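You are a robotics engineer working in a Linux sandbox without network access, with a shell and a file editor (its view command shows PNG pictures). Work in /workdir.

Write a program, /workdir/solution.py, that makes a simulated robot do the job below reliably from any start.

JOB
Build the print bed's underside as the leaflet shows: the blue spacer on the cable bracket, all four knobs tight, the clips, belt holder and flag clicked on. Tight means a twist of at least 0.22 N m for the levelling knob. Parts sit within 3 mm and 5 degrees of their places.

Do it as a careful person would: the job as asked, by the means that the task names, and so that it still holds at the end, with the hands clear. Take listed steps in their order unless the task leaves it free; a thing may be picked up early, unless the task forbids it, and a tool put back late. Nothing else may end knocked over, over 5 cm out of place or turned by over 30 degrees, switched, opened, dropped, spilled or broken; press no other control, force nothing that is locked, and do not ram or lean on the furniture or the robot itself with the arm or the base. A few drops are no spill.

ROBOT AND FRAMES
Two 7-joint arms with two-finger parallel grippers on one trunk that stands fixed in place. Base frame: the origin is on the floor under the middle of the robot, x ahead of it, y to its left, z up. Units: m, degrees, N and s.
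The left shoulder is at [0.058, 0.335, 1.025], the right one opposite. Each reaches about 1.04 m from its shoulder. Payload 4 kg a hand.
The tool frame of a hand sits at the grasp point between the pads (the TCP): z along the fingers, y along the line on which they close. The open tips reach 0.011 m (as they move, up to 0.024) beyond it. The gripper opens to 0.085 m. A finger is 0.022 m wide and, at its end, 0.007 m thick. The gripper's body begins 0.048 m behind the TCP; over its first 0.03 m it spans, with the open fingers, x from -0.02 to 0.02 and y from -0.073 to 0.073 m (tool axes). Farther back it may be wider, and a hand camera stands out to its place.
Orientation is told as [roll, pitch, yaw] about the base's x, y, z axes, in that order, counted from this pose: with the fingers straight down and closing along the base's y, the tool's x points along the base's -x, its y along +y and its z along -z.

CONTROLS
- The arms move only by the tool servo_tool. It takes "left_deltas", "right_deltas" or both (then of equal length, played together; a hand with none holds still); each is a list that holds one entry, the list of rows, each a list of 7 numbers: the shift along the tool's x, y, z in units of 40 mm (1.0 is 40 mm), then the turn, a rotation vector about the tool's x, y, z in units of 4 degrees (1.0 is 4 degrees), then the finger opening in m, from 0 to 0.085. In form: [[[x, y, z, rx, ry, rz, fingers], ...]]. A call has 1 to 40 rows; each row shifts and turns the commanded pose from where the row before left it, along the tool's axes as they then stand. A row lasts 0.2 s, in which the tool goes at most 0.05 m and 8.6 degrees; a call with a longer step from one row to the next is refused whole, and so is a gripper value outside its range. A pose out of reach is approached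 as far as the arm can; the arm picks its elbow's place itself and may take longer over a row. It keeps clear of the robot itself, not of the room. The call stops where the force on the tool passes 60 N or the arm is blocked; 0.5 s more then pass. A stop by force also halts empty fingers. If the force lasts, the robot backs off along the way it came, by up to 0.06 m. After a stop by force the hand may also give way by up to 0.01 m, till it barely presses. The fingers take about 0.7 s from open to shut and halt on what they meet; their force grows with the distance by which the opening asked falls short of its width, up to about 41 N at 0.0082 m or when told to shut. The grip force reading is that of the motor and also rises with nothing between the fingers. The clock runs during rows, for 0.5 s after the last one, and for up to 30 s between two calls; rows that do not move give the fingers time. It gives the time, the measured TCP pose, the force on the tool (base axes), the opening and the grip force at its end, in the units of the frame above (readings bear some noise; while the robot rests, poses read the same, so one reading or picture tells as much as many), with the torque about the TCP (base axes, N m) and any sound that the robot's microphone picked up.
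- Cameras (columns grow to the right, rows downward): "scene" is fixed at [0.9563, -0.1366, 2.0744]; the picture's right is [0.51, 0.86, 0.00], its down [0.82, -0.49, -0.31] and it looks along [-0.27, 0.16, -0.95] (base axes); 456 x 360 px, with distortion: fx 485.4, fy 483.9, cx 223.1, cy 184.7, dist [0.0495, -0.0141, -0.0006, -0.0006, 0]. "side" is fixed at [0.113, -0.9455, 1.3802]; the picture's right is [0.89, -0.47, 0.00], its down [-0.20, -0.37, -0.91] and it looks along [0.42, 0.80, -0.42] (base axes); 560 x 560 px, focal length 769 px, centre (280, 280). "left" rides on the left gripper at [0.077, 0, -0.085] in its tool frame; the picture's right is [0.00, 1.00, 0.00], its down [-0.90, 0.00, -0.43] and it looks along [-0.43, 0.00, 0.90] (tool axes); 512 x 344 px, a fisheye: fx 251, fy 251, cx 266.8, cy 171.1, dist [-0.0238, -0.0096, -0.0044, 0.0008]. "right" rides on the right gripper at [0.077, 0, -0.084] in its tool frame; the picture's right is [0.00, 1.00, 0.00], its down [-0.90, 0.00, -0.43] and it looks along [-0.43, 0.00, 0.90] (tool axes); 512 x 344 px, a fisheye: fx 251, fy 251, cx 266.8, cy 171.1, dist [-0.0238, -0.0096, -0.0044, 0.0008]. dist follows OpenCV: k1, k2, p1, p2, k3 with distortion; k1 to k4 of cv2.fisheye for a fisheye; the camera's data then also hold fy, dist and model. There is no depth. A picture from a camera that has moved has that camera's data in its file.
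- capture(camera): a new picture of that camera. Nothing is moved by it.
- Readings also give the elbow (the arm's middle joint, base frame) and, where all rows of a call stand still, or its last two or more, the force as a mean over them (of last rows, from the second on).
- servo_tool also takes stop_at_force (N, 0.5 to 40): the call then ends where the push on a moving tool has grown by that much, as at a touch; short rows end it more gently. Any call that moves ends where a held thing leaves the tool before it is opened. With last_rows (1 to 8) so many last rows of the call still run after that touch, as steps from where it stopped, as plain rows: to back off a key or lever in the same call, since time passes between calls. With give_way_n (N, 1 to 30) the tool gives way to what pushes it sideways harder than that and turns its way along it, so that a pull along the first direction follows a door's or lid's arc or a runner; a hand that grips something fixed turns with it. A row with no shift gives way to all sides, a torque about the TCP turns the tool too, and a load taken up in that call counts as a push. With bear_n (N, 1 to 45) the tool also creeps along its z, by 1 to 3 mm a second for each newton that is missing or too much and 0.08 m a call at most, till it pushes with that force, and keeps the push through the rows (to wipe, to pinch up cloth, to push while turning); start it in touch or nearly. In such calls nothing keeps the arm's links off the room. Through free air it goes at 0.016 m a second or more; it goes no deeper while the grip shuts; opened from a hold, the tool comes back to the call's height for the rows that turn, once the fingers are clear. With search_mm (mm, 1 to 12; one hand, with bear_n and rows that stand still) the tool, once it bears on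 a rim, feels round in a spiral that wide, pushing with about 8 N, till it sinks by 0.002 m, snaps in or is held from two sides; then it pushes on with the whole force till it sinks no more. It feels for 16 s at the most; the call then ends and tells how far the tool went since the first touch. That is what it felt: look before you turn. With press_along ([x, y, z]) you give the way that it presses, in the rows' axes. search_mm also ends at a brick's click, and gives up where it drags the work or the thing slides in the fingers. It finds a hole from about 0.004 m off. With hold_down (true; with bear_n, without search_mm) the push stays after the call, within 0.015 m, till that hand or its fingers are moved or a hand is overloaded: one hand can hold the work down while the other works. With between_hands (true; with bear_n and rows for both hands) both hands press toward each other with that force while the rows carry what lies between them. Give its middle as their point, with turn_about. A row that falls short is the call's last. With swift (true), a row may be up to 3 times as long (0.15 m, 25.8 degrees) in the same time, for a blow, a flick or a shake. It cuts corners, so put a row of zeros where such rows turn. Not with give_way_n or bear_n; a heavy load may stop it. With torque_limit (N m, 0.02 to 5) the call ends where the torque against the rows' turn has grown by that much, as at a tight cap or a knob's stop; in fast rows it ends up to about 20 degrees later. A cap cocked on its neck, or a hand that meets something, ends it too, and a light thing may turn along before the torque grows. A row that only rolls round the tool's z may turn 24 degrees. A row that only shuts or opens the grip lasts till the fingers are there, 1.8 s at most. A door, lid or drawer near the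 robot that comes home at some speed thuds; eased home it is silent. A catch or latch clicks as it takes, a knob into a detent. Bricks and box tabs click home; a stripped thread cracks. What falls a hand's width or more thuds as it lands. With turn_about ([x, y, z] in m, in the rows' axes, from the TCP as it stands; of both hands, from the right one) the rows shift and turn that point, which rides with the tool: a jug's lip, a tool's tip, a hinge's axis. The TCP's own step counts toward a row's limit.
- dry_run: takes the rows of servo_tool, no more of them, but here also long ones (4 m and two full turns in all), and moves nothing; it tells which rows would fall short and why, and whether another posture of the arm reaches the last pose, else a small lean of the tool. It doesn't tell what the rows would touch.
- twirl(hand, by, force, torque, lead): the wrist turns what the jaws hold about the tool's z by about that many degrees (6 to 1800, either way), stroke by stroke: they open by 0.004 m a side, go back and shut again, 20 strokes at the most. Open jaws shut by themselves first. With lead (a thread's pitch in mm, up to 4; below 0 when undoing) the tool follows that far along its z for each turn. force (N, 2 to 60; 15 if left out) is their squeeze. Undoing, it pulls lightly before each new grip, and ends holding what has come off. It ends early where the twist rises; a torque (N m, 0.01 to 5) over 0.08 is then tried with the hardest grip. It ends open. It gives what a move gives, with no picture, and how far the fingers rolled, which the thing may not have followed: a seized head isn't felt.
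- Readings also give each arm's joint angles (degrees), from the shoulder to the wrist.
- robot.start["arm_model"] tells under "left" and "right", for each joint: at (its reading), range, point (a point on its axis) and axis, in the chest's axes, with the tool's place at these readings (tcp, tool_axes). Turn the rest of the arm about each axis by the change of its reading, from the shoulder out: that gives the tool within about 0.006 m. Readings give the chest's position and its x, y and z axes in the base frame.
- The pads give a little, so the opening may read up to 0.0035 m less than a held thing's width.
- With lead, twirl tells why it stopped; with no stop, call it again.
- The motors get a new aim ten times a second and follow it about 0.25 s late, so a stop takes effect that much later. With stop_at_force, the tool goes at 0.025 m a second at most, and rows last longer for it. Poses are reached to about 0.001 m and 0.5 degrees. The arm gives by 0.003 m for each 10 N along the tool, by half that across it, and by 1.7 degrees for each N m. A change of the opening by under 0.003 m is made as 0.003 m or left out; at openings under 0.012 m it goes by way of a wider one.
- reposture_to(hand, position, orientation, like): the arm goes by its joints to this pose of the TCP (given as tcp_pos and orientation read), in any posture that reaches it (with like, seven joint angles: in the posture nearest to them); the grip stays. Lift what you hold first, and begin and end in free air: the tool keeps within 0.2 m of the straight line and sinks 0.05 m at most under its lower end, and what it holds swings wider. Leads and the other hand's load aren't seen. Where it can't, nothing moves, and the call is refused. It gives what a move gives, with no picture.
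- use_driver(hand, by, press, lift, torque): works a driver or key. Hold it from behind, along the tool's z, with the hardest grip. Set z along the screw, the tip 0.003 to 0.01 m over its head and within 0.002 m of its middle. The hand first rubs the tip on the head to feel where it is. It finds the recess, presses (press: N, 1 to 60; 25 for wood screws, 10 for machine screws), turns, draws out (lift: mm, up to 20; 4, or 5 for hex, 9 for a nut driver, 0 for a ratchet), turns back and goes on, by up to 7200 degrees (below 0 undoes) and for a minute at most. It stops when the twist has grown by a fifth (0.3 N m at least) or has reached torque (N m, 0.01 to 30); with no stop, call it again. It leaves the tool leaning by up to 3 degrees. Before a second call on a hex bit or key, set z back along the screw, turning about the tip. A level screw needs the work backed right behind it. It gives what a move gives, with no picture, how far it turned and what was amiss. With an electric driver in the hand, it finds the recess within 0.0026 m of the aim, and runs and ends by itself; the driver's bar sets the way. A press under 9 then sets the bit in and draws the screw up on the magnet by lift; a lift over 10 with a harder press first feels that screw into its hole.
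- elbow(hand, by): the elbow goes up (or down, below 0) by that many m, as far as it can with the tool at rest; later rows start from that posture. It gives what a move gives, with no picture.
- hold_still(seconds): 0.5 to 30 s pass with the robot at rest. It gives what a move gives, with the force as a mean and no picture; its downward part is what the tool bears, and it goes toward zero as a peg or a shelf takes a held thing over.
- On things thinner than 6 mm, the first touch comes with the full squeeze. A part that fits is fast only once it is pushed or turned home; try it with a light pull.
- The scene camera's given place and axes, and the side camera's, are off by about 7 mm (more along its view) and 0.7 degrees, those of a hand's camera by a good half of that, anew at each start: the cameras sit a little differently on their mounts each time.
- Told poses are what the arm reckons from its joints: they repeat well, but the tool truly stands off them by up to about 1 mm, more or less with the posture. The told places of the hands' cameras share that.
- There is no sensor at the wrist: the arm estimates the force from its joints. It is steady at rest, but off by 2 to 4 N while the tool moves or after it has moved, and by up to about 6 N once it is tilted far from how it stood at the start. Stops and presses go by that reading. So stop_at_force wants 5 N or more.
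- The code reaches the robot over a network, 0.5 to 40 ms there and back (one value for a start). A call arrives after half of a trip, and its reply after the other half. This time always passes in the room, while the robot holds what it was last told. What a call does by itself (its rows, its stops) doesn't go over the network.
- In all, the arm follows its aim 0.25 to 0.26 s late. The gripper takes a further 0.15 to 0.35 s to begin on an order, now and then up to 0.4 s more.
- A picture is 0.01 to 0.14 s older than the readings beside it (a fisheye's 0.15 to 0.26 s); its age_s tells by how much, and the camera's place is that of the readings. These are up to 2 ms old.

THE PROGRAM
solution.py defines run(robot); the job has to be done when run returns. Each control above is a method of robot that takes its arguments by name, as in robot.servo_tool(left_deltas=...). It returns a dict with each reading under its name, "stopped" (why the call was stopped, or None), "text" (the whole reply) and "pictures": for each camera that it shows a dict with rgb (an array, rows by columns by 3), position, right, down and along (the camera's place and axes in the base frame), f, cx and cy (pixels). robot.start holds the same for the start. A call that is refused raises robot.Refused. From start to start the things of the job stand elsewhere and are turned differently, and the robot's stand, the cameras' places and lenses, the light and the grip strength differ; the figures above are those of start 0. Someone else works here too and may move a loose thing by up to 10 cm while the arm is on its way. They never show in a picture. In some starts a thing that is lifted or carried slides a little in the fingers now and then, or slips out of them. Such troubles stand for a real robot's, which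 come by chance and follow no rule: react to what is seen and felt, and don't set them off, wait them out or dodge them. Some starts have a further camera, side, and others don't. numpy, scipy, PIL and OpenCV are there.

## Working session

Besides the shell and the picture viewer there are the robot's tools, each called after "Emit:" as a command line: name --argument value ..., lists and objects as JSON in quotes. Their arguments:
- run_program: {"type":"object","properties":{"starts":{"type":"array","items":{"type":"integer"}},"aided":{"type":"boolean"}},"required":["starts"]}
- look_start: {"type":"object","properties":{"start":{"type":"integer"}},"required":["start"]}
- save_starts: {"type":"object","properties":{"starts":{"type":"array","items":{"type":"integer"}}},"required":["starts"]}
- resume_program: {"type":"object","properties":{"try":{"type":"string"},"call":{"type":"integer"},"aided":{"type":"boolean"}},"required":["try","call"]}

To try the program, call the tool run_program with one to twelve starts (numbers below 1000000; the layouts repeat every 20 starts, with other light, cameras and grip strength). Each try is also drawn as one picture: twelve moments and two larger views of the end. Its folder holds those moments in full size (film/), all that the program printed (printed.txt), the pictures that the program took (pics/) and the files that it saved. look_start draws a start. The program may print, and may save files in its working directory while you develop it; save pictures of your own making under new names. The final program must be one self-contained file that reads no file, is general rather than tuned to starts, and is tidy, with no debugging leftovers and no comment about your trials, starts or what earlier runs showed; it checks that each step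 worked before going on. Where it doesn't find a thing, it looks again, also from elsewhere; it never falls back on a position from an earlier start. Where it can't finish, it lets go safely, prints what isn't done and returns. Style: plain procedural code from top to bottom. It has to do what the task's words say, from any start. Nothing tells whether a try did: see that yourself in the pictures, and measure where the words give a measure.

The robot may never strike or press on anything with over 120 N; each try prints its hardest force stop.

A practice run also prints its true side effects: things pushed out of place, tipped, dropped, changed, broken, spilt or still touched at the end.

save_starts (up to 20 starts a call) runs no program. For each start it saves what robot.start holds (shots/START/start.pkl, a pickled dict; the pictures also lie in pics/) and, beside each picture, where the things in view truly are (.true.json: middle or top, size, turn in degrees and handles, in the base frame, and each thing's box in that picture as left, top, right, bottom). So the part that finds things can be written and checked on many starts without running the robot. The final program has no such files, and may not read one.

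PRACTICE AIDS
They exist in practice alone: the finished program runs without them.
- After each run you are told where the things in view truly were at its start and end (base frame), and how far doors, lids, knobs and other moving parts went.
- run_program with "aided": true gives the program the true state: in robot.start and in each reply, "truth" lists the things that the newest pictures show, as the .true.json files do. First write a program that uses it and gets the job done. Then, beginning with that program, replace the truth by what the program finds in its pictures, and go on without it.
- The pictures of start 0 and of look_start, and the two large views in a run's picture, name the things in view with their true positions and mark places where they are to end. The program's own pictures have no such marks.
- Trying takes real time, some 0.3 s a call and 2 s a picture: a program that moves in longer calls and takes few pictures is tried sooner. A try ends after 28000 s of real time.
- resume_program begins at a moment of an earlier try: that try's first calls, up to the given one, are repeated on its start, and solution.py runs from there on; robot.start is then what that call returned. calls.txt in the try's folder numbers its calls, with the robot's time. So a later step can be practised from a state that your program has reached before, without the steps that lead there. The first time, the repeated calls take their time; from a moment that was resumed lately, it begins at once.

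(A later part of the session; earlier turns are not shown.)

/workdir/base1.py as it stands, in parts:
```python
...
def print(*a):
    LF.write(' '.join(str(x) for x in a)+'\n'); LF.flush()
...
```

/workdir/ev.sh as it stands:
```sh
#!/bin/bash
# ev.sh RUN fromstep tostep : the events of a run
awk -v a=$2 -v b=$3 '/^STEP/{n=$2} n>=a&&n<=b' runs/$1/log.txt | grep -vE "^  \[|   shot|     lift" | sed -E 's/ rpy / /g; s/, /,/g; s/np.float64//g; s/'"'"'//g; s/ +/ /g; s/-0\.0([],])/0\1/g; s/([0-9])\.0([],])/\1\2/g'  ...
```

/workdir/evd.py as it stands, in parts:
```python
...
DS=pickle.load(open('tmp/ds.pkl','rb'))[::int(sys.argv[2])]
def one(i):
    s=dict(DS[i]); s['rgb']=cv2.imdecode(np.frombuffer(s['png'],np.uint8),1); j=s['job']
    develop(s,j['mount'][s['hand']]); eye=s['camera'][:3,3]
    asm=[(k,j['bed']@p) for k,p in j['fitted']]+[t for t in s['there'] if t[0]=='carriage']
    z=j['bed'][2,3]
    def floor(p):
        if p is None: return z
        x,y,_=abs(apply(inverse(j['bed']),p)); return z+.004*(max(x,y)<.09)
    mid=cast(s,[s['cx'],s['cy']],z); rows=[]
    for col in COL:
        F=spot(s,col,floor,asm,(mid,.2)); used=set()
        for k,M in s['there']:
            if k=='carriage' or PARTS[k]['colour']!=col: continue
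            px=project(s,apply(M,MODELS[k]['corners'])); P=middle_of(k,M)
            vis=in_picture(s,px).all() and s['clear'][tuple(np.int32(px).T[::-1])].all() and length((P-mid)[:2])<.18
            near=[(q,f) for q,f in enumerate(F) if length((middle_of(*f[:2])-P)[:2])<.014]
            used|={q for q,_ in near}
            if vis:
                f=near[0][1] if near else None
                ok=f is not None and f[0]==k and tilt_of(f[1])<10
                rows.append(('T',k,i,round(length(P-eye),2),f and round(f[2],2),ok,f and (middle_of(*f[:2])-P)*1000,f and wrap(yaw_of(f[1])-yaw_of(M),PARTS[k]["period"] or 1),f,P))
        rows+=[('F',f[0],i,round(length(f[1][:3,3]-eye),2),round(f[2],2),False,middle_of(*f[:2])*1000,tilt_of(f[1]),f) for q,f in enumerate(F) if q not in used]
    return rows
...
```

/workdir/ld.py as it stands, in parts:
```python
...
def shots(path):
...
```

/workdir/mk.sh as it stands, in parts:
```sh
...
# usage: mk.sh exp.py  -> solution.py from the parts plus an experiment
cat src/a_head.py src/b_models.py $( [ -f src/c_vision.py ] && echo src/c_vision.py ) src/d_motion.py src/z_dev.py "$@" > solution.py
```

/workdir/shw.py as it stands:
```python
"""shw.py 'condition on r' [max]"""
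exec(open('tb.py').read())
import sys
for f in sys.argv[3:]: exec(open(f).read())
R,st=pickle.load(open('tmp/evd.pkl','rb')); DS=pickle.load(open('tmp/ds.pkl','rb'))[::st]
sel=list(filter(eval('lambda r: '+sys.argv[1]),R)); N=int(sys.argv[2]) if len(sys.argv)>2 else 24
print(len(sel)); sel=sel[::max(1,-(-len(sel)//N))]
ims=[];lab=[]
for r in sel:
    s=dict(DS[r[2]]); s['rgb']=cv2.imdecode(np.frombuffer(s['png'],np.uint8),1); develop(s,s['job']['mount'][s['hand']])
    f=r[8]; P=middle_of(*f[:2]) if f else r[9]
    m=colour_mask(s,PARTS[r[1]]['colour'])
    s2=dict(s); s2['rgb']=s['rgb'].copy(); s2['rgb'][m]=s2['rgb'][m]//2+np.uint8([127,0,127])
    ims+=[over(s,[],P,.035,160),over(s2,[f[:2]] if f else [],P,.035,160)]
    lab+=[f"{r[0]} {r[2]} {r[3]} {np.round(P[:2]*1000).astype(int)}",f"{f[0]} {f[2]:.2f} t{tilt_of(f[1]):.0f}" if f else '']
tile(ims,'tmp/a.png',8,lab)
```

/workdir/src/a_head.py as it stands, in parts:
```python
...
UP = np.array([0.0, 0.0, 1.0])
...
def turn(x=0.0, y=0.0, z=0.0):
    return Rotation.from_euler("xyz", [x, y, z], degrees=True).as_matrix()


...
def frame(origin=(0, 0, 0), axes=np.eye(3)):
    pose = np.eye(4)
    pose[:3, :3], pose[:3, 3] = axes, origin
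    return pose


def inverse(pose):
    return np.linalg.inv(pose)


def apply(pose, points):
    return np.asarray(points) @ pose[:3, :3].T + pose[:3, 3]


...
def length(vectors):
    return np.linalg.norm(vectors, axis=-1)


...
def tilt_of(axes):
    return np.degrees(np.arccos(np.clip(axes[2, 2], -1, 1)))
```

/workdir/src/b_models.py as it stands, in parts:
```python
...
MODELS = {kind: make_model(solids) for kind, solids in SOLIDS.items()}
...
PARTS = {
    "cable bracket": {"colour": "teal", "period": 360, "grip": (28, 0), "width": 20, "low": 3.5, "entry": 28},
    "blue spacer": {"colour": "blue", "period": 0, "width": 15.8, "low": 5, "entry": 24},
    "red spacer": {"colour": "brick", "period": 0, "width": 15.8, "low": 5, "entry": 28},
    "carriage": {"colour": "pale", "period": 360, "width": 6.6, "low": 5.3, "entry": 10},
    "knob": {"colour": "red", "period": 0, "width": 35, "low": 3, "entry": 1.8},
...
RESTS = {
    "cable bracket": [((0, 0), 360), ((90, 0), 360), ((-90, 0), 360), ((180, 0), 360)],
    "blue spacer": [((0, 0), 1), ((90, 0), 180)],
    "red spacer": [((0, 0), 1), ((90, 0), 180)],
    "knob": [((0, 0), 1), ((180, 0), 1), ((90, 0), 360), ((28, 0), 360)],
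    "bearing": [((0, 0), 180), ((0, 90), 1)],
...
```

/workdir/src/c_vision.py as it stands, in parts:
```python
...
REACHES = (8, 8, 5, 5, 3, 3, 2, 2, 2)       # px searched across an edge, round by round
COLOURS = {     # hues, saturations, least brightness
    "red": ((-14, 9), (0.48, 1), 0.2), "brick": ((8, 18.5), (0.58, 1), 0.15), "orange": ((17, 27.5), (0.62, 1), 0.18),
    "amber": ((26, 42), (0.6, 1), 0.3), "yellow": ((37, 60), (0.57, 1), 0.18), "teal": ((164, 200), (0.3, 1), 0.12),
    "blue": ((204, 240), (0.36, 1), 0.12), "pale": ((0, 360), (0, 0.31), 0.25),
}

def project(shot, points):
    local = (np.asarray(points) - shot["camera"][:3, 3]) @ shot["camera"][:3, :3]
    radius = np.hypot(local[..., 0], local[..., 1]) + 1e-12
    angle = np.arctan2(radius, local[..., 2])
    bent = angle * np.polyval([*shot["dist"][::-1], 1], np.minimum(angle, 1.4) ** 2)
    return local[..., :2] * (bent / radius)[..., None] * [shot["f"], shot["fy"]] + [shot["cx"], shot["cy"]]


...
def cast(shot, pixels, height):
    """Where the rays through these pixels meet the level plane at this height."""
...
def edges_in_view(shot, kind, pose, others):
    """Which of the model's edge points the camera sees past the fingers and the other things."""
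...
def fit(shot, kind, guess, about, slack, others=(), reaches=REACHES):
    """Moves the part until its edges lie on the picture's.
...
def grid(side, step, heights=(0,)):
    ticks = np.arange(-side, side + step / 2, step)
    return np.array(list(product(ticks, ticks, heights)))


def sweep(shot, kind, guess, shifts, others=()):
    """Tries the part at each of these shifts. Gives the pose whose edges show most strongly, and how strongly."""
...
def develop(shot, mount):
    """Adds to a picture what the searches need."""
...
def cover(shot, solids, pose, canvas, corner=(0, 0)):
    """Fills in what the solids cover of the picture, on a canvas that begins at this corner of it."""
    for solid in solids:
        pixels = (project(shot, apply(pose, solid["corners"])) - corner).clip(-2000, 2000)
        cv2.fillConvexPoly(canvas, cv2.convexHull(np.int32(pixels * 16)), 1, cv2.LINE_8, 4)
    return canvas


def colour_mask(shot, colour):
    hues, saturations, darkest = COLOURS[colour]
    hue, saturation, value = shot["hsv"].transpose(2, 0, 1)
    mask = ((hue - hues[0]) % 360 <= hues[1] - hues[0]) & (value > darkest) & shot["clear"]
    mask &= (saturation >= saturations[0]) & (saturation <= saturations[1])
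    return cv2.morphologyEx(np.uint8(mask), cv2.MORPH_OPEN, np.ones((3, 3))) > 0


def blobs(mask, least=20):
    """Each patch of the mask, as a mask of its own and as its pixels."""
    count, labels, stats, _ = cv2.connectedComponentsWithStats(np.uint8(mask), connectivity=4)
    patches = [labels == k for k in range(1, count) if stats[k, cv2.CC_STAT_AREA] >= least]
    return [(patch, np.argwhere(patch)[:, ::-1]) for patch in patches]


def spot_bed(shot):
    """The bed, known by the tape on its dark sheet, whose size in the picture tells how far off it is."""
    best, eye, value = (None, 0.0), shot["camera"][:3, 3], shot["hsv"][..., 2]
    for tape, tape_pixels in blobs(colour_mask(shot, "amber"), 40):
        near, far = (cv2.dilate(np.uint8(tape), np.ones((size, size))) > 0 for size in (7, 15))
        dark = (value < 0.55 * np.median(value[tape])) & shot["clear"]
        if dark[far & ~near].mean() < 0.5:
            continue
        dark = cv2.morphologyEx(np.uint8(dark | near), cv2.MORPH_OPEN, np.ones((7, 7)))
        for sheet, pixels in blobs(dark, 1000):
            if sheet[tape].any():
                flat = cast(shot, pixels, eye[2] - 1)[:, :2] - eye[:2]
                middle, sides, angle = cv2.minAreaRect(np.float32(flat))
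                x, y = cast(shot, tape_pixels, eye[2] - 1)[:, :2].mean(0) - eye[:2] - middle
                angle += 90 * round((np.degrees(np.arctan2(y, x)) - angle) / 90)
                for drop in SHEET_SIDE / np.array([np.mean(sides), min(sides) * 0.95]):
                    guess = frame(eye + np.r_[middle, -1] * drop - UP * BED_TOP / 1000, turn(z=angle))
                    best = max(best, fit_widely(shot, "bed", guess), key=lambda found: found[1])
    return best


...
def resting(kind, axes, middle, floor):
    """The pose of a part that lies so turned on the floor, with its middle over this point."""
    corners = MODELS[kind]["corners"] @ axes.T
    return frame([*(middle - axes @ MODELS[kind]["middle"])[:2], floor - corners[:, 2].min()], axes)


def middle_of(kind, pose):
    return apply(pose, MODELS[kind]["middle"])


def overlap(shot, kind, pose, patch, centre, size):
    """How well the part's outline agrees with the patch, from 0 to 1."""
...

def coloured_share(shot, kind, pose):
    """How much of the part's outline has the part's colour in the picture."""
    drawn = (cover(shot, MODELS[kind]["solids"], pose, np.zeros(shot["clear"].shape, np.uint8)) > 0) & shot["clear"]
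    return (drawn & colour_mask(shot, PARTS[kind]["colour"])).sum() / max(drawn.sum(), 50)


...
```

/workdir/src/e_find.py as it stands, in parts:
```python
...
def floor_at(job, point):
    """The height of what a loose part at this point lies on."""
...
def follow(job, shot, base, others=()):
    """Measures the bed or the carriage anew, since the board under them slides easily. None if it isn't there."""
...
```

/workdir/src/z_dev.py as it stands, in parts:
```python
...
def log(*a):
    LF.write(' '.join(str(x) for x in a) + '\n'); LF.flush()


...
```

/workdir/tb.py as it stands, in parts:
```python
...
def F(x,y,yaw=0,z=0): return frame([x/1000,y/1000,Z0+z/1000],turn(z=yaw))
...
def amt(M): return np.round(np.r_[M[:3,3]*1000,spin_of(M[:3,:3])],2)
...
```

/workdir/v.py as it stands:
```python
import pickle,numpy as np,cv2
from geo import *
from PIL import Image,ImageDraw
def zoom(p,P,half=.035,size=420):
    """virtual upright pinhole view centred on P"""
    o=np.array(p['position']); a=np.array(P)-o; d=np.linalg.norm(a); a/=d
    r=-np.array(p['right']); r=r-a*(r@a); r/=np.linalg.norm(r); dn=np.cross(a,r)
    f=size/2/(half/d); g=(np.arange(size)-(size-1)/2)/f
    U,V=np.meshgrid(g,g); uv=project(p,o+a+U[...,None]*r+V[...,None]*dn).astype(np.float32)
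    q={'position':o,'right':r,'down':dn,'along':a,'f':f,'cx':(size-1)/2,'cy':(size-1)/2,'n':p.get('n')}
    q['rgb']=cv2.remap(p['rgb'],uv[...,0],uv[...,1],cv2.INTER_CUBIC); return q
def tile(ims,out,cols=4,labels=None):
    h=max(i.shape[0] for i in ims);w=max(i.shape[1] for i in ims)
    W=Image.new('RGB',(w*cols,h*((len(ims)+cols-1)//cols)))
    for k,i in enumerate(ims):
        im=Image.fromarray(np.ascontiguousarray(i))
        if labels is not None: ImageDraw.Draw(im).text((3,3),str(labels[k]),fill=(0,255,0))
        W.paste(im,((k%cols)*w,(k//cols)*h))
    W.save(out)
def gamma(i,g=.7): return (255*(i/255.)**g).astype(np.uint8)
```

```bash
cd /workdir && python - <<'EOF'
import re
p='src/c_vision.py'; s=open(p).read()
a=s.index('COLOURS = {'); b=s.index('\n\n\ndef project(')
s=s[:a]+'''COLOURS = {     # ranges of hue and of saturation, and the least brightness
    "red": [(-14, 9, 0.46, 1, 0.2)], "brick": [(8, 18.5, 0.58, 1, 0.15)], "amber": [(26, 42, 0.6, 1, 0.3)],
    "orange": [(17, 27.5, 0.62, 1, 0.18), (17, 25.5, 0.47, 1, 0.35)], "teal": [(164, 200, 0.3, 1, 0.12)],
    "yellow": [(37, 60, 0.57, 1, 0.18), (46, 65, 0.42, 1, 0.6)], "blue": [(204, 240, 0.36, 1, 0.12)],
    "pale": [(0, 360, 0, 0.31, 0.25)], "wood": [(24, 48, 0.25, 0.58, 0)],
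}'''+s[b:]
a=s.index('def colour_mask('); b=s.index('def blobs(')
s=s[:a]+'''def colour_mask(shot, colour):
    hue, saturation, value = shot["hsv"].transpose(2, 0, 1)
    mask = sum(((hue - first) % 360 <= last - first) & (saturation >= least) & (saturation <= most) & (value > darkest)
               for first, last, least, most, darkest in COLOURS[colour]) * shot["clear"]
    return cv2.morphologyEx(np.uint8(mask), cv2.MORPH_OPEN, np.ones((3, 3))) > 0


def colourless_mask(shot):
    """What has no strong colour and stands out from its surroundings: steel and white parts."""
    ratio = np.log((cv2.GaussianBlur(shot["rgb"], (0, 0), 0.7) + 6.0) / (cv2.medianBlur(shot["rgb"], 75) + 6.0))
    odd = (ratio[..., 2] - ratio[..., 0] > 0.2) | (ratio[..., 1] > 0.25) | (ratio[..., 1] < -0.42)
    mask = cv2.morphologyEx(np.uint8(odd & (shot["hsv"][..., 1] < 0.5) & shot["clear"]), cv2.MORPH_CLOSE, np.ones((3, 3)))
    return cv2.morphologyEx(mask, cv2.MORPH_OPEN, np.ones((3, 3))) > 0


def grown(mask, size):
    return cv2.dilate(np.uint8(mask), np.ones((size, size))) > 0


'''+s[b:]
s=s.replace('near, far = (cv2.dilate(np.uint8(tape), np.ones((size, size))) > 0 for size in (7, 15))','near, far = grown(tape, 7), grown(tape, 15)')
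a=s.index('def coloured_share(')
s=s[:a]+'''def outline_mask(shot, kind, pose):
    return cover(shot, MODELS[kind]["solids"], pose, np.zeros(shot["clear"].shape, np.uint8)) > 0


def coloured_share(shot, kind, pose):
    """How much of the part's outline has the part's colour in the picture."""
    drawn = outline_mask(shot, kind, pose) & shot["clear"]
    return (drawn & colour_mask(shot, PARTS[kind]["colour"])).sum() / max(drawn.sum(), 50)


def oddness(shot, kind, pose):
    """What speaks against a find: it lies off the board, or it is as dull as the kit's grey supports."""
    drawn, value = outline_mask(shot, kind, pose), shot["hsv"][..., 2]
    inside, ring = ~grown(~drawn, 5) & shot["clear"], grown(drawn, 19) & ~grown(drawn, 7) & shot["clear"]
    if inside.sum() < 10 or ring.sum() < 10:
        return 0.3
    darkest, brightest = np.percentile(value[inside], (5, 95)) / (np.median(value[ring]) + 0.01)
    dull = PARTS[kind]["colour"] == "pale" and brightest < 0.9 and brightest - darkest < 0.58
    return 0.2 * dull + 0.2 * (1 - colour_mask(shot, "wood")[ring].mean())


def first_guesses(shot, kind, patch, centre, span, floor):
    """The few resting poses whose outlines and edges suit the patch best."""
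    guesses, starts = [], []
    for rest, period in RESTS[kind]:
        for yaw in range(0, period, 12):
            axes = turn(z=yaw) @ turn(*rest)
            height = middle_of(kind, resting(kind, axes, UP, floor))[2]
            pose = resting(kind, axes, cast(shot, centre, height), floor)
            guesses.append((overlap(shot, kind, pose, patch, centre, span) - 0.08 * any(rest), pose))
    guesses.sort(key=lambda guess: -guess[0])
    for share, guess in guesses[:16]:
        if share > max(0.3, guesses[0][0] - 0.15):
            pose, strength = sweep(shot, kind, guess, grid(0.004, 0.001))
            starts.append((share + strength, pose))
    return [pose for _, pose in sorted(starts, key=lambda start: -start[0])[:4]]


def explain(shot, kind, patch, pixels, floor_at, known):
    """The resting pose of this kind of part that explains the patch best, and how well it does so."""
    centre, best = pixels.mean(0), (0.0, None)
    floor = floor_at(cast(shot, centre, floor_at(None) + 0.015))
    scale = shot["f"] / length(cast(shot, centre, floor) - shot["camera"][:3, 3])
    span = int(length(np.ptp(MODELS[kind]["corners"], axis=0)) * scale)
    known = [pose for other, pose, _ in known
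             if other == kind and length(project(shot, middle_of(kind, pose)) - centre) < span / 3]
    guesses = known + [sweep(shot, kind, pose, grid(0.003, 0.001))[0] for pose in known]
    if scale > 500 and 0.06 < len(pixels) / span ** 2 < 0.8:
        guesses += first_guesses(shot, kind, patch, centre, span, floor)
    for count, guess in enumerate(guesses):
        slack = [3, 3, PARTS[kind].get("raised", 0.3), 0.1, 0.1, 10]
        pose, support = fit(shot, kind, guess, frame(middle_of(kind, guess)), slack, reaches=REACHES[3:])
        merit = (overlap(shot, kind, pose, patch, centre, span) + support) / 2
        merit += 0.05 * (count < 2 * len(known)) - 0.06 * (tilt_of(pose) > 10)
        best = max(best, (merit, pose), key=lambda found: found[0])
    return best


def spot(shot, colour, floor_at, screens, known, in_question):
    """The loose parts of this colour, as (kind, pose, merit). The screens are things that aren't to be found."""
    mask, found = colourless_mask(shot) if colour == "pale" else colour_mask(shot, colour), []
    for kind, pose in screens:
        if colour in (PARTS[kind]["colour"], "pale") or kind == "carriage" and colour == "teal":
            mask &= ~grown(outline_mask(shot, kind, pose), 5)
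    for patch, pixels in blobs(mask):
        if in_question(cast(shot, pixels.mean(0), floor_at(None) + 0.01)):
            kinds = [kind for kind in RESTS if PARTS[kind]["colour"] == colour]
            merit, pose, kind = max(((*explain(shot, kind, patch, pixels, floor_at, known), kind) for kind in kinds),
                                    key=lambda option: option[0])
            if merit > 0.42:
                found.append((kind, pose, merit - oddness(shot, kind, pose)))
    return found
'''
open(p,'w').write(s)
p='evd.py'; s=open(p).read()
s=s.replace("F=spot(s,col,floor,asm,(mid,.2))","F=spot(s,col,floor,asm,KNOWN(s),lambda at:length((at-mid)[:2])<.2 and (abs(apply(inverse(j['bed']),at))[:2]<(.2,.48)).all())")
s=s.replace("def one(i):","KNOWN=globals().get('KNOWN',lambda s:[])\ndef one(i):")
open(p,'w').write(s)
EOF
python evd.py pale,yellow,orange,red,brick,blue,teal 1 | cut -c1-220; echo "KNOWN=lambda s:s['job']['loose']" > y2.py; python evd.py pale 1 y2.py | cut -c1-220
```

```text
time/shot 0.98
cable bracketnear  n   9 miss   2 wrong   0 merit p5/50 0.58 0.71 <.5: 0 err p50/95 0.3 0.8 >3.5: 0 yaw>5: 1
cable bracketfar   n   9 miss   1 wrong   0 merit p5/50 0.65 0.68 <.5: 0 err p50/95 0.4 1.8 >3.5: 0 yaw>5: 0
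   false 37 [(800, 150, 2, 0.77), (775, 150, 9, 0.77), (825, 175, 4, 0.77), (825, 200, 4, 0.45), (700, 400, 1, 0.36), (650, 125, 2, 0.33), (750, 400, 1, 0.33), (650, 100, 6, 0.3), (725, 325, 1, 0.28)]
blue spacer  near  n  16 miss   0 wrong   0 merit p5/50 0.71 0.77 <.5: 0 err p50/95 0.5 1.2 >3.5: 0 yaw>5: 0
blue spacer  far   n  17 miss   0 wrong   1 merit p5/50 0.64 0.71 <.5: 0 err p50/95 0.7 1.3 >3.5: 0 yaw>5: 0
   false 7 [(775, 225, 1, 0.75), (775, 150, 5, 0.53), (750, 150, 1, 0.34)]
red spacer   near  n  71 miss   0 wrong   0 merit p5/50 0.75 0.82 <.5: 0 err p50/95 0.6 1.4 >3.5: 0 yaw>5: 0
red spacer   far   n  86 miss   1 wrong   0 merit p5/50 0.69 0.78 <.5: 0 err p50/95 0.4 1.6 >3.5: 0 yaw>5: 0
   false 31 [(775, 0, 10, 0.67), (625, 150, 8, 0.66), (625, 0, 8, 0.6), (700, -75, 1, 0.54), (775, -100, 1, 0.46), (750, -75, 1, 0.43), (725, 125, 1, 0.31), (700, 125, 1, 0.22)]
knob         near  n  68 miss   0 wrong   0 merit p5/50 0.66 0.69 <.5: 0 err p50/95 0.9 2.2 >3.5: 0 yaw>5: 0
knob         far   n 227 miss   1 wrong   0 merit p5/50 0.66 0.69 <.5: 0 err p50/95 0.8 2.7 >3.5: 7 yaw>5: 0
   false 2 [(625, 0, 1, 0.47), (625, -25, 1, 0.47)]
bearing      near  n  29 miss   1 wrong   0 merit p5/50 0.51 0.74 <.5: 1 err p50/95 1.2 6.0 >3.5: 2 yaw>5: 0
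bearing      far   n  25 miss   0 wrong   0 merit p5/50 0.57 0.65 <.5: 0 err p50/95 2.0 3.5 >3.5: 2 yaw>5: 1
   false 299 [(825, 225, 29, 0.68), (700, -300, 1, 0.66), (850, 325, 14, 0.64), (775, -300, 4, 0.61), (700, -275, 9, 0.59), (850, -75, 1, 0.59), (500, 50, 4, 0.58), (775, -275, 8, 0.58), (750, 400, 1, 0.57)]
clip         near  n  52 miss   0 wrong   0 merit p5/50 0.78 0.83 <.5: 0 err p50/95 0.9 1.6 >3.5: 0 yaw>5: 0
clip         far   n  90 miss   0 wrong   0 merit p5/50 0.74 0.81 <.5: 0 err p50/95 0.9 1.9 >3.5: 0 yaw>5: 0
   false 14 [(700, -225, 2, 0.5), (675, 25, 3, 0.48), (650, 100, 4, 0.47), (725, 125, 1, 0.45), (725, 100, 2, 0.43), (675, 50, 1, 0.43), (700, 100, 1, 0.43)]
flag         near  n  20 miss   0 wrong   0 merit p5/50 0.61 0.84 <.5: 0 err p50/95 0.8 2.3 >3.5: 0 yaw>5: 0
flag         far   n  54 miss   0 wrong   0 merit p5/50 0.76 0.85 <.5: 0 err p50/95 0.9 2.5 >3.5: 0 yaw>5: 0
   false 213 [(775, -200, 21, 0.66), (775, -275, 24, 0.63), (775, -225, 18, 0.58), (825, 225, 55, 0.56), (800, 150, 4, 0.56), (775, 225, 2, 0.52), (750, -225, 3, 0.52), (725, -125, 2, 0.5), (700, -275, 24, 0.47)]
belt holder  near  n  13 miss   0 wrong   0 merit p5/50 0.68 0.83 <.5: 0 err p50/95 0.6 2.8 >3.5: 0 yaw>5: 0
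belt holder  far   n  53 miss   0 wrong   0 merit p5/50 0.78 0.86 <.5: 0 err p50/95 0.8 2.6 >3.5: 0 yaw>5: 0
   false 17 [(675, 225, 7, 0.9), (700, 75, 8, 0.39), (700, 100, 2, 0.31)]
time/shot 0.61
bearing      near  n  29 miss   1 wrong   0 merit p5/50 0.43 0.73 <.5: 8 err p50/95 1.2 6.1 >3.5: 2 yaw>5: 0
bearing      far   n  25 miss   0 wrong   0 merit p5/50 0.57 0.65 <.5: 0 err p50/95 2.0 3.5 >3.5: 2 yaw>5: 1
   false 305 [(825, 225, 41, 0.68), (700, -300, 1, 0.66), (850, 325, 14, 0.64), (775, -300, 4, 0.61), (700, -275, 6, 0.59), (850, -75, 1, 0.59), (500, 50, 4, 0.58), (775, -275, 5, 0.58), (750, 400, 1, 0.57)]
flag         near  n  20 miss   0 wrong   0 merit p5/50 0.61 0.89 <.5: 0 err p50/95 0.8 2.3 >3.5: 0 yaw>5: 0
flag         far   n  54 miss   0 wrong   0 merit p5/50 0.81 0.90 <.5: 0 err p50/95 0.9 2.5 >3.5: 1 yaw>5: 0
   false 210 [(775, -200, 22, 0.7), (775, -225, 17, 0.68), (775, -275, 27, 0.63), (825, 225, 45, 0.61), (700, -275, 28, 0.6), (800, 150, 4, 0.56), (775, 225, 2, 0.52), (750, -225, 3, 0.52), (725, -125, 2, 0.5)]
```

```bash
cd /workdir && sed -i 's/f=near\[0\]\[1\] if near else None/f=max((x[1] for x in near),key=lambda x:x[2]) if near else None/' evd.py && python evd.py pale 1 y2.py | cut -c1-120 | grep -v false; python shw.py "r[4] and (r[0]=='F' and r[4]>.56 or r[0]=='T' and r[1]=='bearing' and (r[4]<.55 or length(r[6][:2])>3.5))" 32
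```

```text
time/shot 0.57
bearing      near  n  29 miss   1 wrong   0 merit p5/50 0.54 0.78 <.5: 1 err p50/95 1.2 6.1 >3.5: 2 yaw>5: 0
bearing      far   n  25 miss   0 wrong   0 merit p5/50 0.57 0.65 <.5: 0 err p50/95 2.0 3.5 >3.5: 2 yaw>5: 1
flag         near  n  20 miss   0 wrong   0 merit p5/50 0.61 0.89 <.5: 0 err p50/95 0.8 2.3 >3.5: 0 yaw>5: 0
flag         far   n  54 miss   0 wrong   0 merit p5/50 0.81 0.90 <.5: 0 err p50/95 0.9 2.5 >3.5: 1 yaw>5: 0
42
```

View /workdir/tmp/a.png

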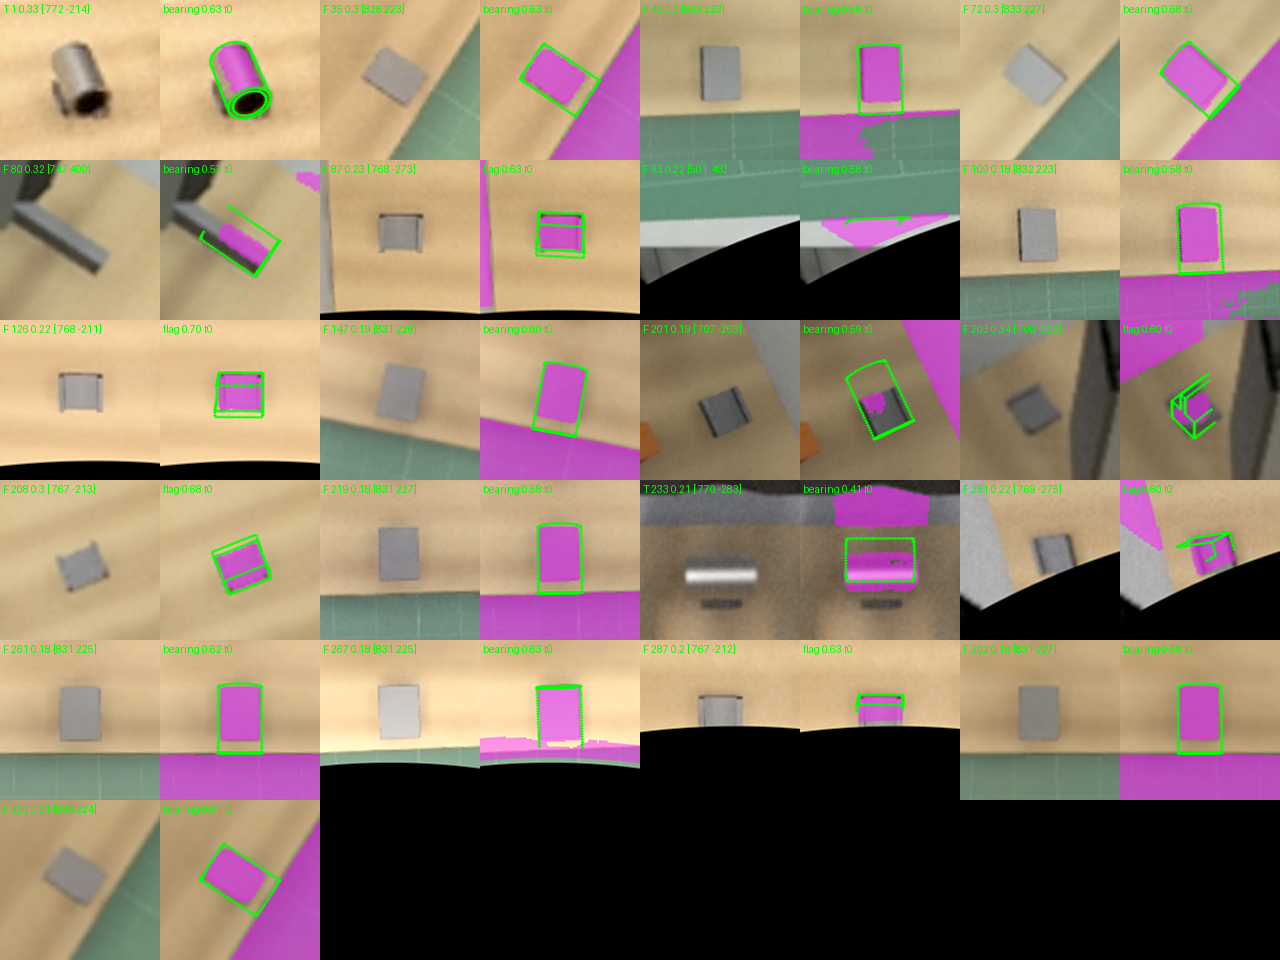

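```bash
cd /workdir && python - <<'EOF'
p='src/c_vision.py'; s=open(p).read()
s=s.replace('def oddness(shot, kind, pose):','def oddness(shot, kind, pose, patch):').replace('~grown(~drawn, 5) & shot["clear"], grown','~grown(~drawn, 3) & ~grown(~patch, 3), grown').replace('oddness(shot, kind, pose)))','oddness(shot, kind, pose, patch)))')
open(p,'w').write(s)
EOF
python evd.py pale 1 y2.py | cut -c1-220; for r in 0 1 3 5; do echo == $r; grep -B12 "isn't home" runs/015_start$r/log.txt | grep -E "lift|check|home off|searched|down" | sed -E 's/ rpy / /g; s/, /,/g; s/ +/ /g' | cut -c1-100; grep -B14 "isn't home" runs/015_start$r/log.txt | grep shot; done
```

```text
time/shot 0.64
bearing      near  n  29 miss   1 wrong   0 merit p5/50 0.54 0.78 <.5: 1 err p50/95 1.2 6.1 >3.5: 2 yaw>5: 0
bearing      far   n  25 miss   0 wrong   0 merit p5/50 0.38 0.65 <.5: 9 err p50/95 2.0 3.5 >3.5: 2 yaw>5: 1
   false 305 [(700, -300, 1, 0.66), (850, 325, 14, 0.64), (775, -300, 4, 0.61), (850, -75, 1, 0.59), (500, 50, 4, 0.58), (775, -275, 5, 0.57), (550, 350, 3, 0.55), (825, 225, 41, 0.53), (800, -100, 3, 0.53)]
flag         near  n  20 miss   0 wrong   0 merit p5/50 0.72 0.89 <.5: 0 err p50/95 0.8 2.3 >3.5: 0 yaw>5: 0
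flag         far   n  54 miss   0 wrong   0 merit p5/50 0.81 0.90 <.5: 0 err p50/95 0.9 2.5 >3.5: 1 yaw>5: 0
   false 210 [(775, -200, 22, 0.63), (775, -225, 17, 0.58), (775, -275, 27, 0.56), (800, 150, 4, 0.56), (775, 225, 2, 0.52), (725, -125, 2, 0.5), (825, 225, 45, 0.49), (700, -275, 28, 0.49), (775, 50, 2, 0.46)]
== 0
 down 11 off [-0.3,0.0,2.2] entry 28.0
 home off [-0.4,-0.2,2.7] 
 lift 0.0 0.55 0.63 [-0.1,-0.1,-0.0] [-0.0,0.1,0.4]
 lift 2.0 0.66 0.64 [-0.7,-0.3,2.5] [-0.0,0.1,0.7]
 lift 4.0 0.67 0.64 [-0.3,-0.3,4.1] [-0.1,0.2,0.8]
 lift 6.0 0.63 0.63 [0.1,-0.4,5.8] [-0.1,0.3,1.0]
 lift 8.0 0.63 0.62 [0.5,-0.4,7.7] [-0.0,0.4,1.0]
 check cable bracket 0.62 [-0.7,-0.3,2.5] [-0.0,0.1,0.7]
 searched off [-3.3,1.8,-0.9]
 home off [-3.3,1.6,-0.8] 
 lift 0.0 0.52 0.8 [-2.0,0.5,-0.7] [0.3,-0.1,-0.3]
 lift 2.0 0.58 0.8 [-2.4,0.6,-0.3] [0.1,-0.6,-0.2]
 lift 4.0 0.59 0.8 [-2.3,0.5,0.6] [0.2,-0.8,-0.2]
 lift 6.0 0.53 0.8 [-1.7,0.3,2.6] [-0.0,-0.9,-0.1]
 lift 8.0 0.5 0.79 [-1.1,0.1,4.2] [-0.2,-1.3,0.1]
 check carriage 0.54 [-2.4,0.6,-0.3] [0.1,-0.6,-0.2]
   shot 43 left
   shot 114 left
== 1
 down 7 off [0.4,-0.2,-0.6] entry 6.0
 home off [0.4,-0.2,-1.1] 
 lift 0.0 0.69 0.44 [0.3,-0.3,0.1] [0.1,0.1,0.2]
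 lift 2.0 0.67 0.44 [0.3,0.1,1.6] [-0.0,0.0,0.1]
 lift 4.0 0.56 0.44 [0.4,0.6,3.5] [-0.1,0.1,-1.4]
 lift 6.0 0.42 0.47 [0.2,0.4,5.7] [-0.1,-0.0,-5.2]
 lift 8.0 0.47 0.48 [-0.1,-0.2,8.0] [0.0,-0.0,0.1]
 check bearing 0.31 [-0.1,-0.2,8.0] [0.0,-0.0,0.1]
   shot 362 right
== 3
 down 7 off [-0.1,-0.5,0.1] entry 28.0
 home off [-0.1,-0.5,0.1] 
 lift 0.0 0.48 0.75 [0.2,-0.3,0.1] [0.0,-0.1,0.5]
 lift 2.0 0.52 0.74 [0.5,-0.6,1.9] [0.1,-0.1,0.7]
 lift 4.0 0.57 0.74 [0.7,-0.9,3.7] [0.1,0.0,0.8]
 lift 6.0 0.6 0.73 [1.1,-1.2,5.4] [0.2,0.1,0.9]
 lift 8.0 0.46 0.7 [1.2,-1.2,7.2] [0.2,0.2,0.7]
 check red spacer 0.49 [0.7,-0.9,3.7] [0.1,0.0,0.8]
   shot 76 left
== 5
 searched off [-1.9,-1.9,0.1]
 home off [-1.5,-2.0,0.1] 
 lift 0.0 0.67 0.76 [-0.2,-0.4,0.4] [0.1,0.1,1.1]
 lift 2.0 0.72 0.75 [0.0,-0.6,2.2] [0.1,0.2,1.0]
 lift 4.0 0.76 0.74 [0.4,-0.8,3.8] [0.2,0.3,0.8]
 lift 6.0 0.76 0.72 [0.8,-1.1,5.4] [0.2,0.5,-0.3]
 lift 8.0 0.62 0.71 [0.8,-1.0,7.4] [-0.1,0.1,0.5]
 check red spacer 0.68 [0.0,-0.6,2.2] [0.1,0.2,1.0]
   shot 69 left
```

```bash
cd /workdir && ./ev.sh 015_start0 0 0 110; ./ev.sh 015_start0 5 5 110; ./ev.sh 015_start5 5 5 150;  ./ev.sh 015_start2 0 1 110
```

```text
calib right 0.73
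calib right 0.81
calib right 0.78
calib left 0.72
calib left 0.69
calib left 0.78
mounts [-3.3,-2.3,-4.3] [-0.5,0.3,-0.1] [-5.2,3.8,2] [-0.1,0.2,0.1] bed [689.6,74.6,750.3] [0,0,0.2]
STEP 0 cable bracket call 17 t 32.1
 follow bed 0.84 [689.9,73.6,749.9] [0,0,0.2]
 seen [(carriage,[714.1,361.8,761.4],0,1,0.65),(blue spacer,[775.8,223.7,750.3],1,0,(0.69)),(red spacer,[635.2
 follow bed 0.8 [690.1,74.4,750.4] [0,0,0.2]
 seen [(flag,[637.7,-137.8,750.3],179,0,(0.8)),(flag,[705.4,-273.4,750.3],122,0,(0.29)),(bearing,[777.3,-217.7
 follow bed 0.8 [688.8,74.3,750.3] [0,0,0.2]
 seen [(red spacer,[634.2,224.2,750.3],0,0,(0.78)),(red spacer,[681.2,224.4,750.3],0,0,(0.77)),(red spacer,[72
 follow bed 0.77 [689.5,73.4,749.8] [0,0,0.1]
 seen [(carriage,[713.6,362.3,760.8],0,0,0.67),(cable bracket,[826,223.6,750.2],-90,0,(0.74)),(blue spacer,[77
 seen [(flag,[823.9,219.1,750.3],89,0,(0.54))]
 seen [(cable bracket,[811.1,158.8,750.2],-91,0,(0.75))]
 plan left pitch 8 cost 38.5 take [806.6,134.1,782.1] [-170,-8,-90.8]
 held 0.48 [-0.1,-0.3,0] [0,-0.1,0]
 follow bed 0.8 [689.3,73.8,750.8] [0,0,-0.1]
 down 7 off [0.7,-0.7,25.3] entry 28.0
 down 11 off [-0.3,0,2.2] entry 28.0
 home off [-0.4,-0.2,2.7] 
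 follow bed 0.8 [689.2,73.2,750.8] [0,0,0]
 check cable bracket 0.62 [-0.7,-0.3,2.5] [0,0.1,0.7]
 SETBACK it isnt home
 truth [(cable bracket,[0.781,0.149,0.762],-89,9)]
 follow bed 0.74 [689.2,73,750.1] [0,0,0]
 follow bed 0.76 [689.2,73,750.1] [0,0,0.1]
 check cable bracket 0.63 [0.9,0.2,0.7] [0.2,0.4,0.2]
STEP 5 carriage call 99 t 153.8
 seen [(carriage,[714.1,361.5,762.1],0,0,0.65)]
 plan left pitch 0 cost 0.9 take [714.1,361.5,791.6] [180,0,0.2]
 held 0.63 [-0.3,-0.2,0.1] [0.2,0.3,0.1]
 follow bed 0.66 [692.1,73.8,750.4] [0,0,0.1]
 down 7 off [0.7,-0.3,10.6] entry 10.0
 down 11 off [0.2,-0.1,10.5] entry 10.0
 searched off [-3.3,1.8,-0.9]
 home off [-3.3,1.6,-0.8] 
 follow bed 0.64 [691.8,74.6,750.2] [0,0,0.1]
 check carriage 0.54 [-2.4,0.6,-0.3] [0.1,-0.6,-0.2]
 SETBACK it isnt home
 truth [(bed carriage,[0.69,0.076,0.777],-90,0)]
 follow bed 0.5 [688.4,74.5,750.2] [0,0,0.2]
 follow bed 0.78 [688.4,74.5,750.2] [0,0,0.2]
 check carriage 0.65 [0.8,0.7,-0.3] [0,0.4,0]
STEP 5 carriage call 98 t 168.9
 seen [(carriage,[715.6,363.3,758.7],0,0,0.63)]
 plan left pitch 0 cost 0.9 take [715.6,363.3,788.1] [180,0,-0.1]
 SETBACK the fingers met something on the way down
 truth [(bed carriage,[0.715,0.363,0.767],-90,0)]
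 follow bed 0.8 [690.5,74.6,748] [0,0,-0.5]
 follow bed 0.76 [690.5,74.6,747.9] [0,0,-0.5]
 check carriage 0.3 False
 follow bed 0.82 [690.7,75.1,747.2] [0,0,-0.5]
 follow bed 0.8 [690.7,75,747.2] [0,0,-0.5]
 check carriage 0.3 False
 follow bed 0.89 [690.5,74.7,746.9] [0,0,-0.5]
 seen [(carriage,[715.9,362.9,759.2],0,0,0.63)]
 seen [(carriage,[715.4,363.4,758.9],0,0,0.64)]
 plan left pitch 0 cost 0.9 take [715.4,363.4,788.4] [180,0,-0.1]
 SETBACK the fingers met something on the way down
 truth [(bed carriage,[0.715,0.363,0.767],-90,0)]
 follow bed 0.82 [690.7,74.7,747.4] [0,0,-0.5]
 follow bed 0.79 [690.6,74.7,747.3] [0,0,-0.5]
 check carriage 0.3 False
 follow bed 0.81 [690.8,75.1,747.3] [0,0,-0.5]
 follow bed 0.79 [690.8,75,747.3] [0,0,-0.5]
 check carriage 0.3 False
 follow bed 0.89 [690.4,74.8,746.8] [0,0,-0.5]
 seen [(carriage,[715.9,363,759.1],0,0,0.63)]
 seen [(carriage,[715.7,363.5,759.2],0,0,0.65)]
 plan left pitch 0 cost 0.9 take [715.7,363.5,788.6] [180,0,-0.1]
 held 0.63 [0.1,-0.1,0.1] [0,0.2,-0.2]
 follow bed 0.75 [690.7,75.2,747.5] [0,0,-0.7]
 down 7 off [0.5,-0.3,-0.4] entry 10.0
 home off [0.5,-0.4,0] 
 follow bed 0.62 [691,75.1,747.1] [0,0,-0.6]
 check carriage 0.66 [0.2,0,0.1] [0,-0.5,0]
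calib right 0.72
calib right 0.78
calib right 0.78
calib left 0.72
calib left 0.74
calib left 0.78
mounts [-6.1,1.3,7.5] [0.2,-0.3,0] [-0.2,0.1,-1] [0,0.2,-0.2] bed [689.8,75.1,749.2] [0,0,0]
STEP 0 cable bracket call 17 t 32.1
 follow bed 0.85 [690,75.3,748.8] [0,0,0]
 seen [(carriage,[715.4,363.3,760.7],0,0,0.62),(blue spacer,[776.8,225,749.2],0,0,(0.74)),(red spacer,[635.9,2
 follow bed 0.83 [690,75.1,749.4] [0,0,0.1]
 seen [(flag,[637,-137.1,749.2],0,0,(0.82)),(bearing,[705.2,-278.9,749.3],44,0,(0.33)),(bearing,[771.9,-213.8,
 follow bed 0.78 [689.8,74.9,749.3] [0,0,0]
 seen [(red spacer,[635.6,225,749.2],0,0,(0.8)),(red spacer,[682.7,225.1,749.2],-1,0,(0.74)),(knob,[700.9,-73.
 follow bed 0.79 [690,75.1,748.8] [0,0,-0.1]
 seen [(carriage,[714.9,363.9,760.2],0,0,0.65),(cable bracket,[827.3,224.8,749.2],-90,0,(0.81)),(blue spacer,[
 seen [(cable bracket,[826.7,225,749.3],-90,0,(0.82))]
 plan left pitch 8 cost 32.3 take [822.5,200.3,781.2] [-170,-8,-90]
 held 0.48 [1.1,0.5,0] [0,-0.2,-0.3]
 follow bed 0.74 [690.2,75,749.5] [0,0,-0.2]
 down 7 off [0,-0.4,25.2] entry 28.0
 down 11 off [0.2,-0.4,24.9] entry 28.0
 searched off [-0.1,-1.9,-2.2]
 home off [0.3,-1.6,-2.3] 
 follow bed 0.78 [691.5,74.5,749.7] [0,0,-0.3]
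 check cable bracket 0.84 [-0.8,-0.5,0.5] [0.3,0.1,-0.6]
STEP 1 blue spacer call 42 t 88.2
 seen [(blue spacer,[779,225.1,749.2],1,0,(0.78))]
 plan left pitch 4 cost 11.7 take [777.3,225.1,779.1] [180,-4,1.3]
 held 0.42 [-0.5,-0.1,0] [0,0,0]
 follow bed 0.78 [691.5,74.6,749.4] [0,0,-0.3]
 down 7 off [-0.1,-0.2,21.8] entry 24.0
 down 11 off [-0.2,0.2,-0.3] entry 24.0
 home off [0,0.2,-0.1] 
 follow bed 0.77 [691.5,74.8,749.5] [0,0,-0.3]
 check blue spacer 0.54 [-0.3,0.2,0.1] [0.1,0,-0.1]
```

```bash
cd /workdir
grep -n "shot" runs/015_start0/log.txt | sed -n 1,200p | awk '$3>=90 && $3<=120' | tr '\n' ' '; cat > t7.py <<'EOF'
exec(open('tb.py').read())
S={s['n']:s for s in shots('runs/015_start0/shots.pkl')}
ims=[]
for n in [n for n in S if 103<=n<=114]+[43]:
    s=S[n]; j=s['job']; develop(s,j['mount'][s['hand']])
    oth=[(k,j['bed']@p) for k,p in j['fitted']]+([(j['held'][0],s['tool']@j['held'][1])] if j['held'] else [('carriage',F(688.6,74.5,0,23.6))] if n>100 else [])
    g=F(688.6,74.2,0,1.6); P,sup=fit(s,'bed',g,g,[3,3,.4,.05,.05,.6],oth,REACHES[2:]); print(n,amt(P),sup,amt(j['bed']))
    for dx in (-3,-1.5,0,1.5,3,4.5):
        g=F(688.6+dx,74.2,0,1.6); Q,sup=fit(s,'bed',g,g,[3,3,.4,.05,.05,.6],oth,REACHES[2:]); print('   ',dx,amt(Q),round(sup,2))
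    im=cv2.resize(gamma(s['rgb']),None,fx=2,fy=2,interpolation=cv2.INTER_CUBIC)
    for u in project(s,apply(P,MODELS['bed']['points'][edges_in_view(s,'bed',P,oth)])): cv2.circle(im,(int(u[0]*2+.5),int(u[1]*2+.5)),1,(0,255,0),-1)
    ims.append(im[::-1,::-1][:560,100:900])
tile(ims,'tmp/a.png',2)
EOF
python t7.py
```

```text
179:   shot 93 left 189:   shot 99 left 199:   shot 101 left 206:   shot 106 left 220:   shot 114 left 231:   shot 117 left 242:   shot 119 left 106 [689.26  73.81 750.41  -0.     0.01   0.01] 0.6143258733100843 [688.35  74.18 750.29   0.     0.     0.05]
    -3 [685.71  73.82 750.46  -0.     0.01  -0.01] 0.48
    -1.5 [688.99  73.74 750.4    0.     0.01   0.11] 0.55
    0 [689.26  73.81 750.41  -0.     0.01   0.01] 0.61
    1.5 [689.35  73.82 750.43  -0.     0.01  -0.03] 0.6
    3 [692.07  73.77 750.4    0.     0.01   0.07] 0.67
    4.5 [692.07  73.77 750.41   0.     0.01   0.07] 0.67
114 [688.3   74.56 750.16   0.    -0.     0.21] 0.63298683449055 [692.07  73.77 750.29   0.     0.     0.07]
    -3 [684.8   74.59 750.23  -0.     0.01   0.17] 0.53
    -1.5 [688.28  74.56 750.17   0.    -0.     0.21] 0.63
    0 [688.3   74.56 750.16   0.    -0.     0.21] 0.63
    1.5 [690.16  74.66 750.3   -0.01   0.     0.08] 0.53
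    3 [691.78  74.61 750.23  -0.     0.01   0.15] 0.65
    4.5 [691.79  74.62 750.24  -0.     0.01   0.14] 0.65
43 [689.22  73.19 750.76  -0.01  -0.01  -0.05] 0.7645864492621196 [689.27  73.76 750.29   0.     0.    -0.08]
    -3 [685.23  73.04 750.81  -0.    -0.01   0.1 ] 0.49
    -1.5 [689.21  73.19 750.76  -0.01  -0.01  -0.04] 0.76
    0 [689.22  73.19 750.76  -0.01  -0.01  -0.05] 0.76
    1.5 [689.23  73.2  750.76  -0.01  -0.01  -0.05] 0.76
    3 [689.29  73.23 750.75  -0.01  -0.01  -0.1 ] 0.76
    4.5 [692.82  73.23 750.61  -0.01  -0.01  -0.05] 0.58
```

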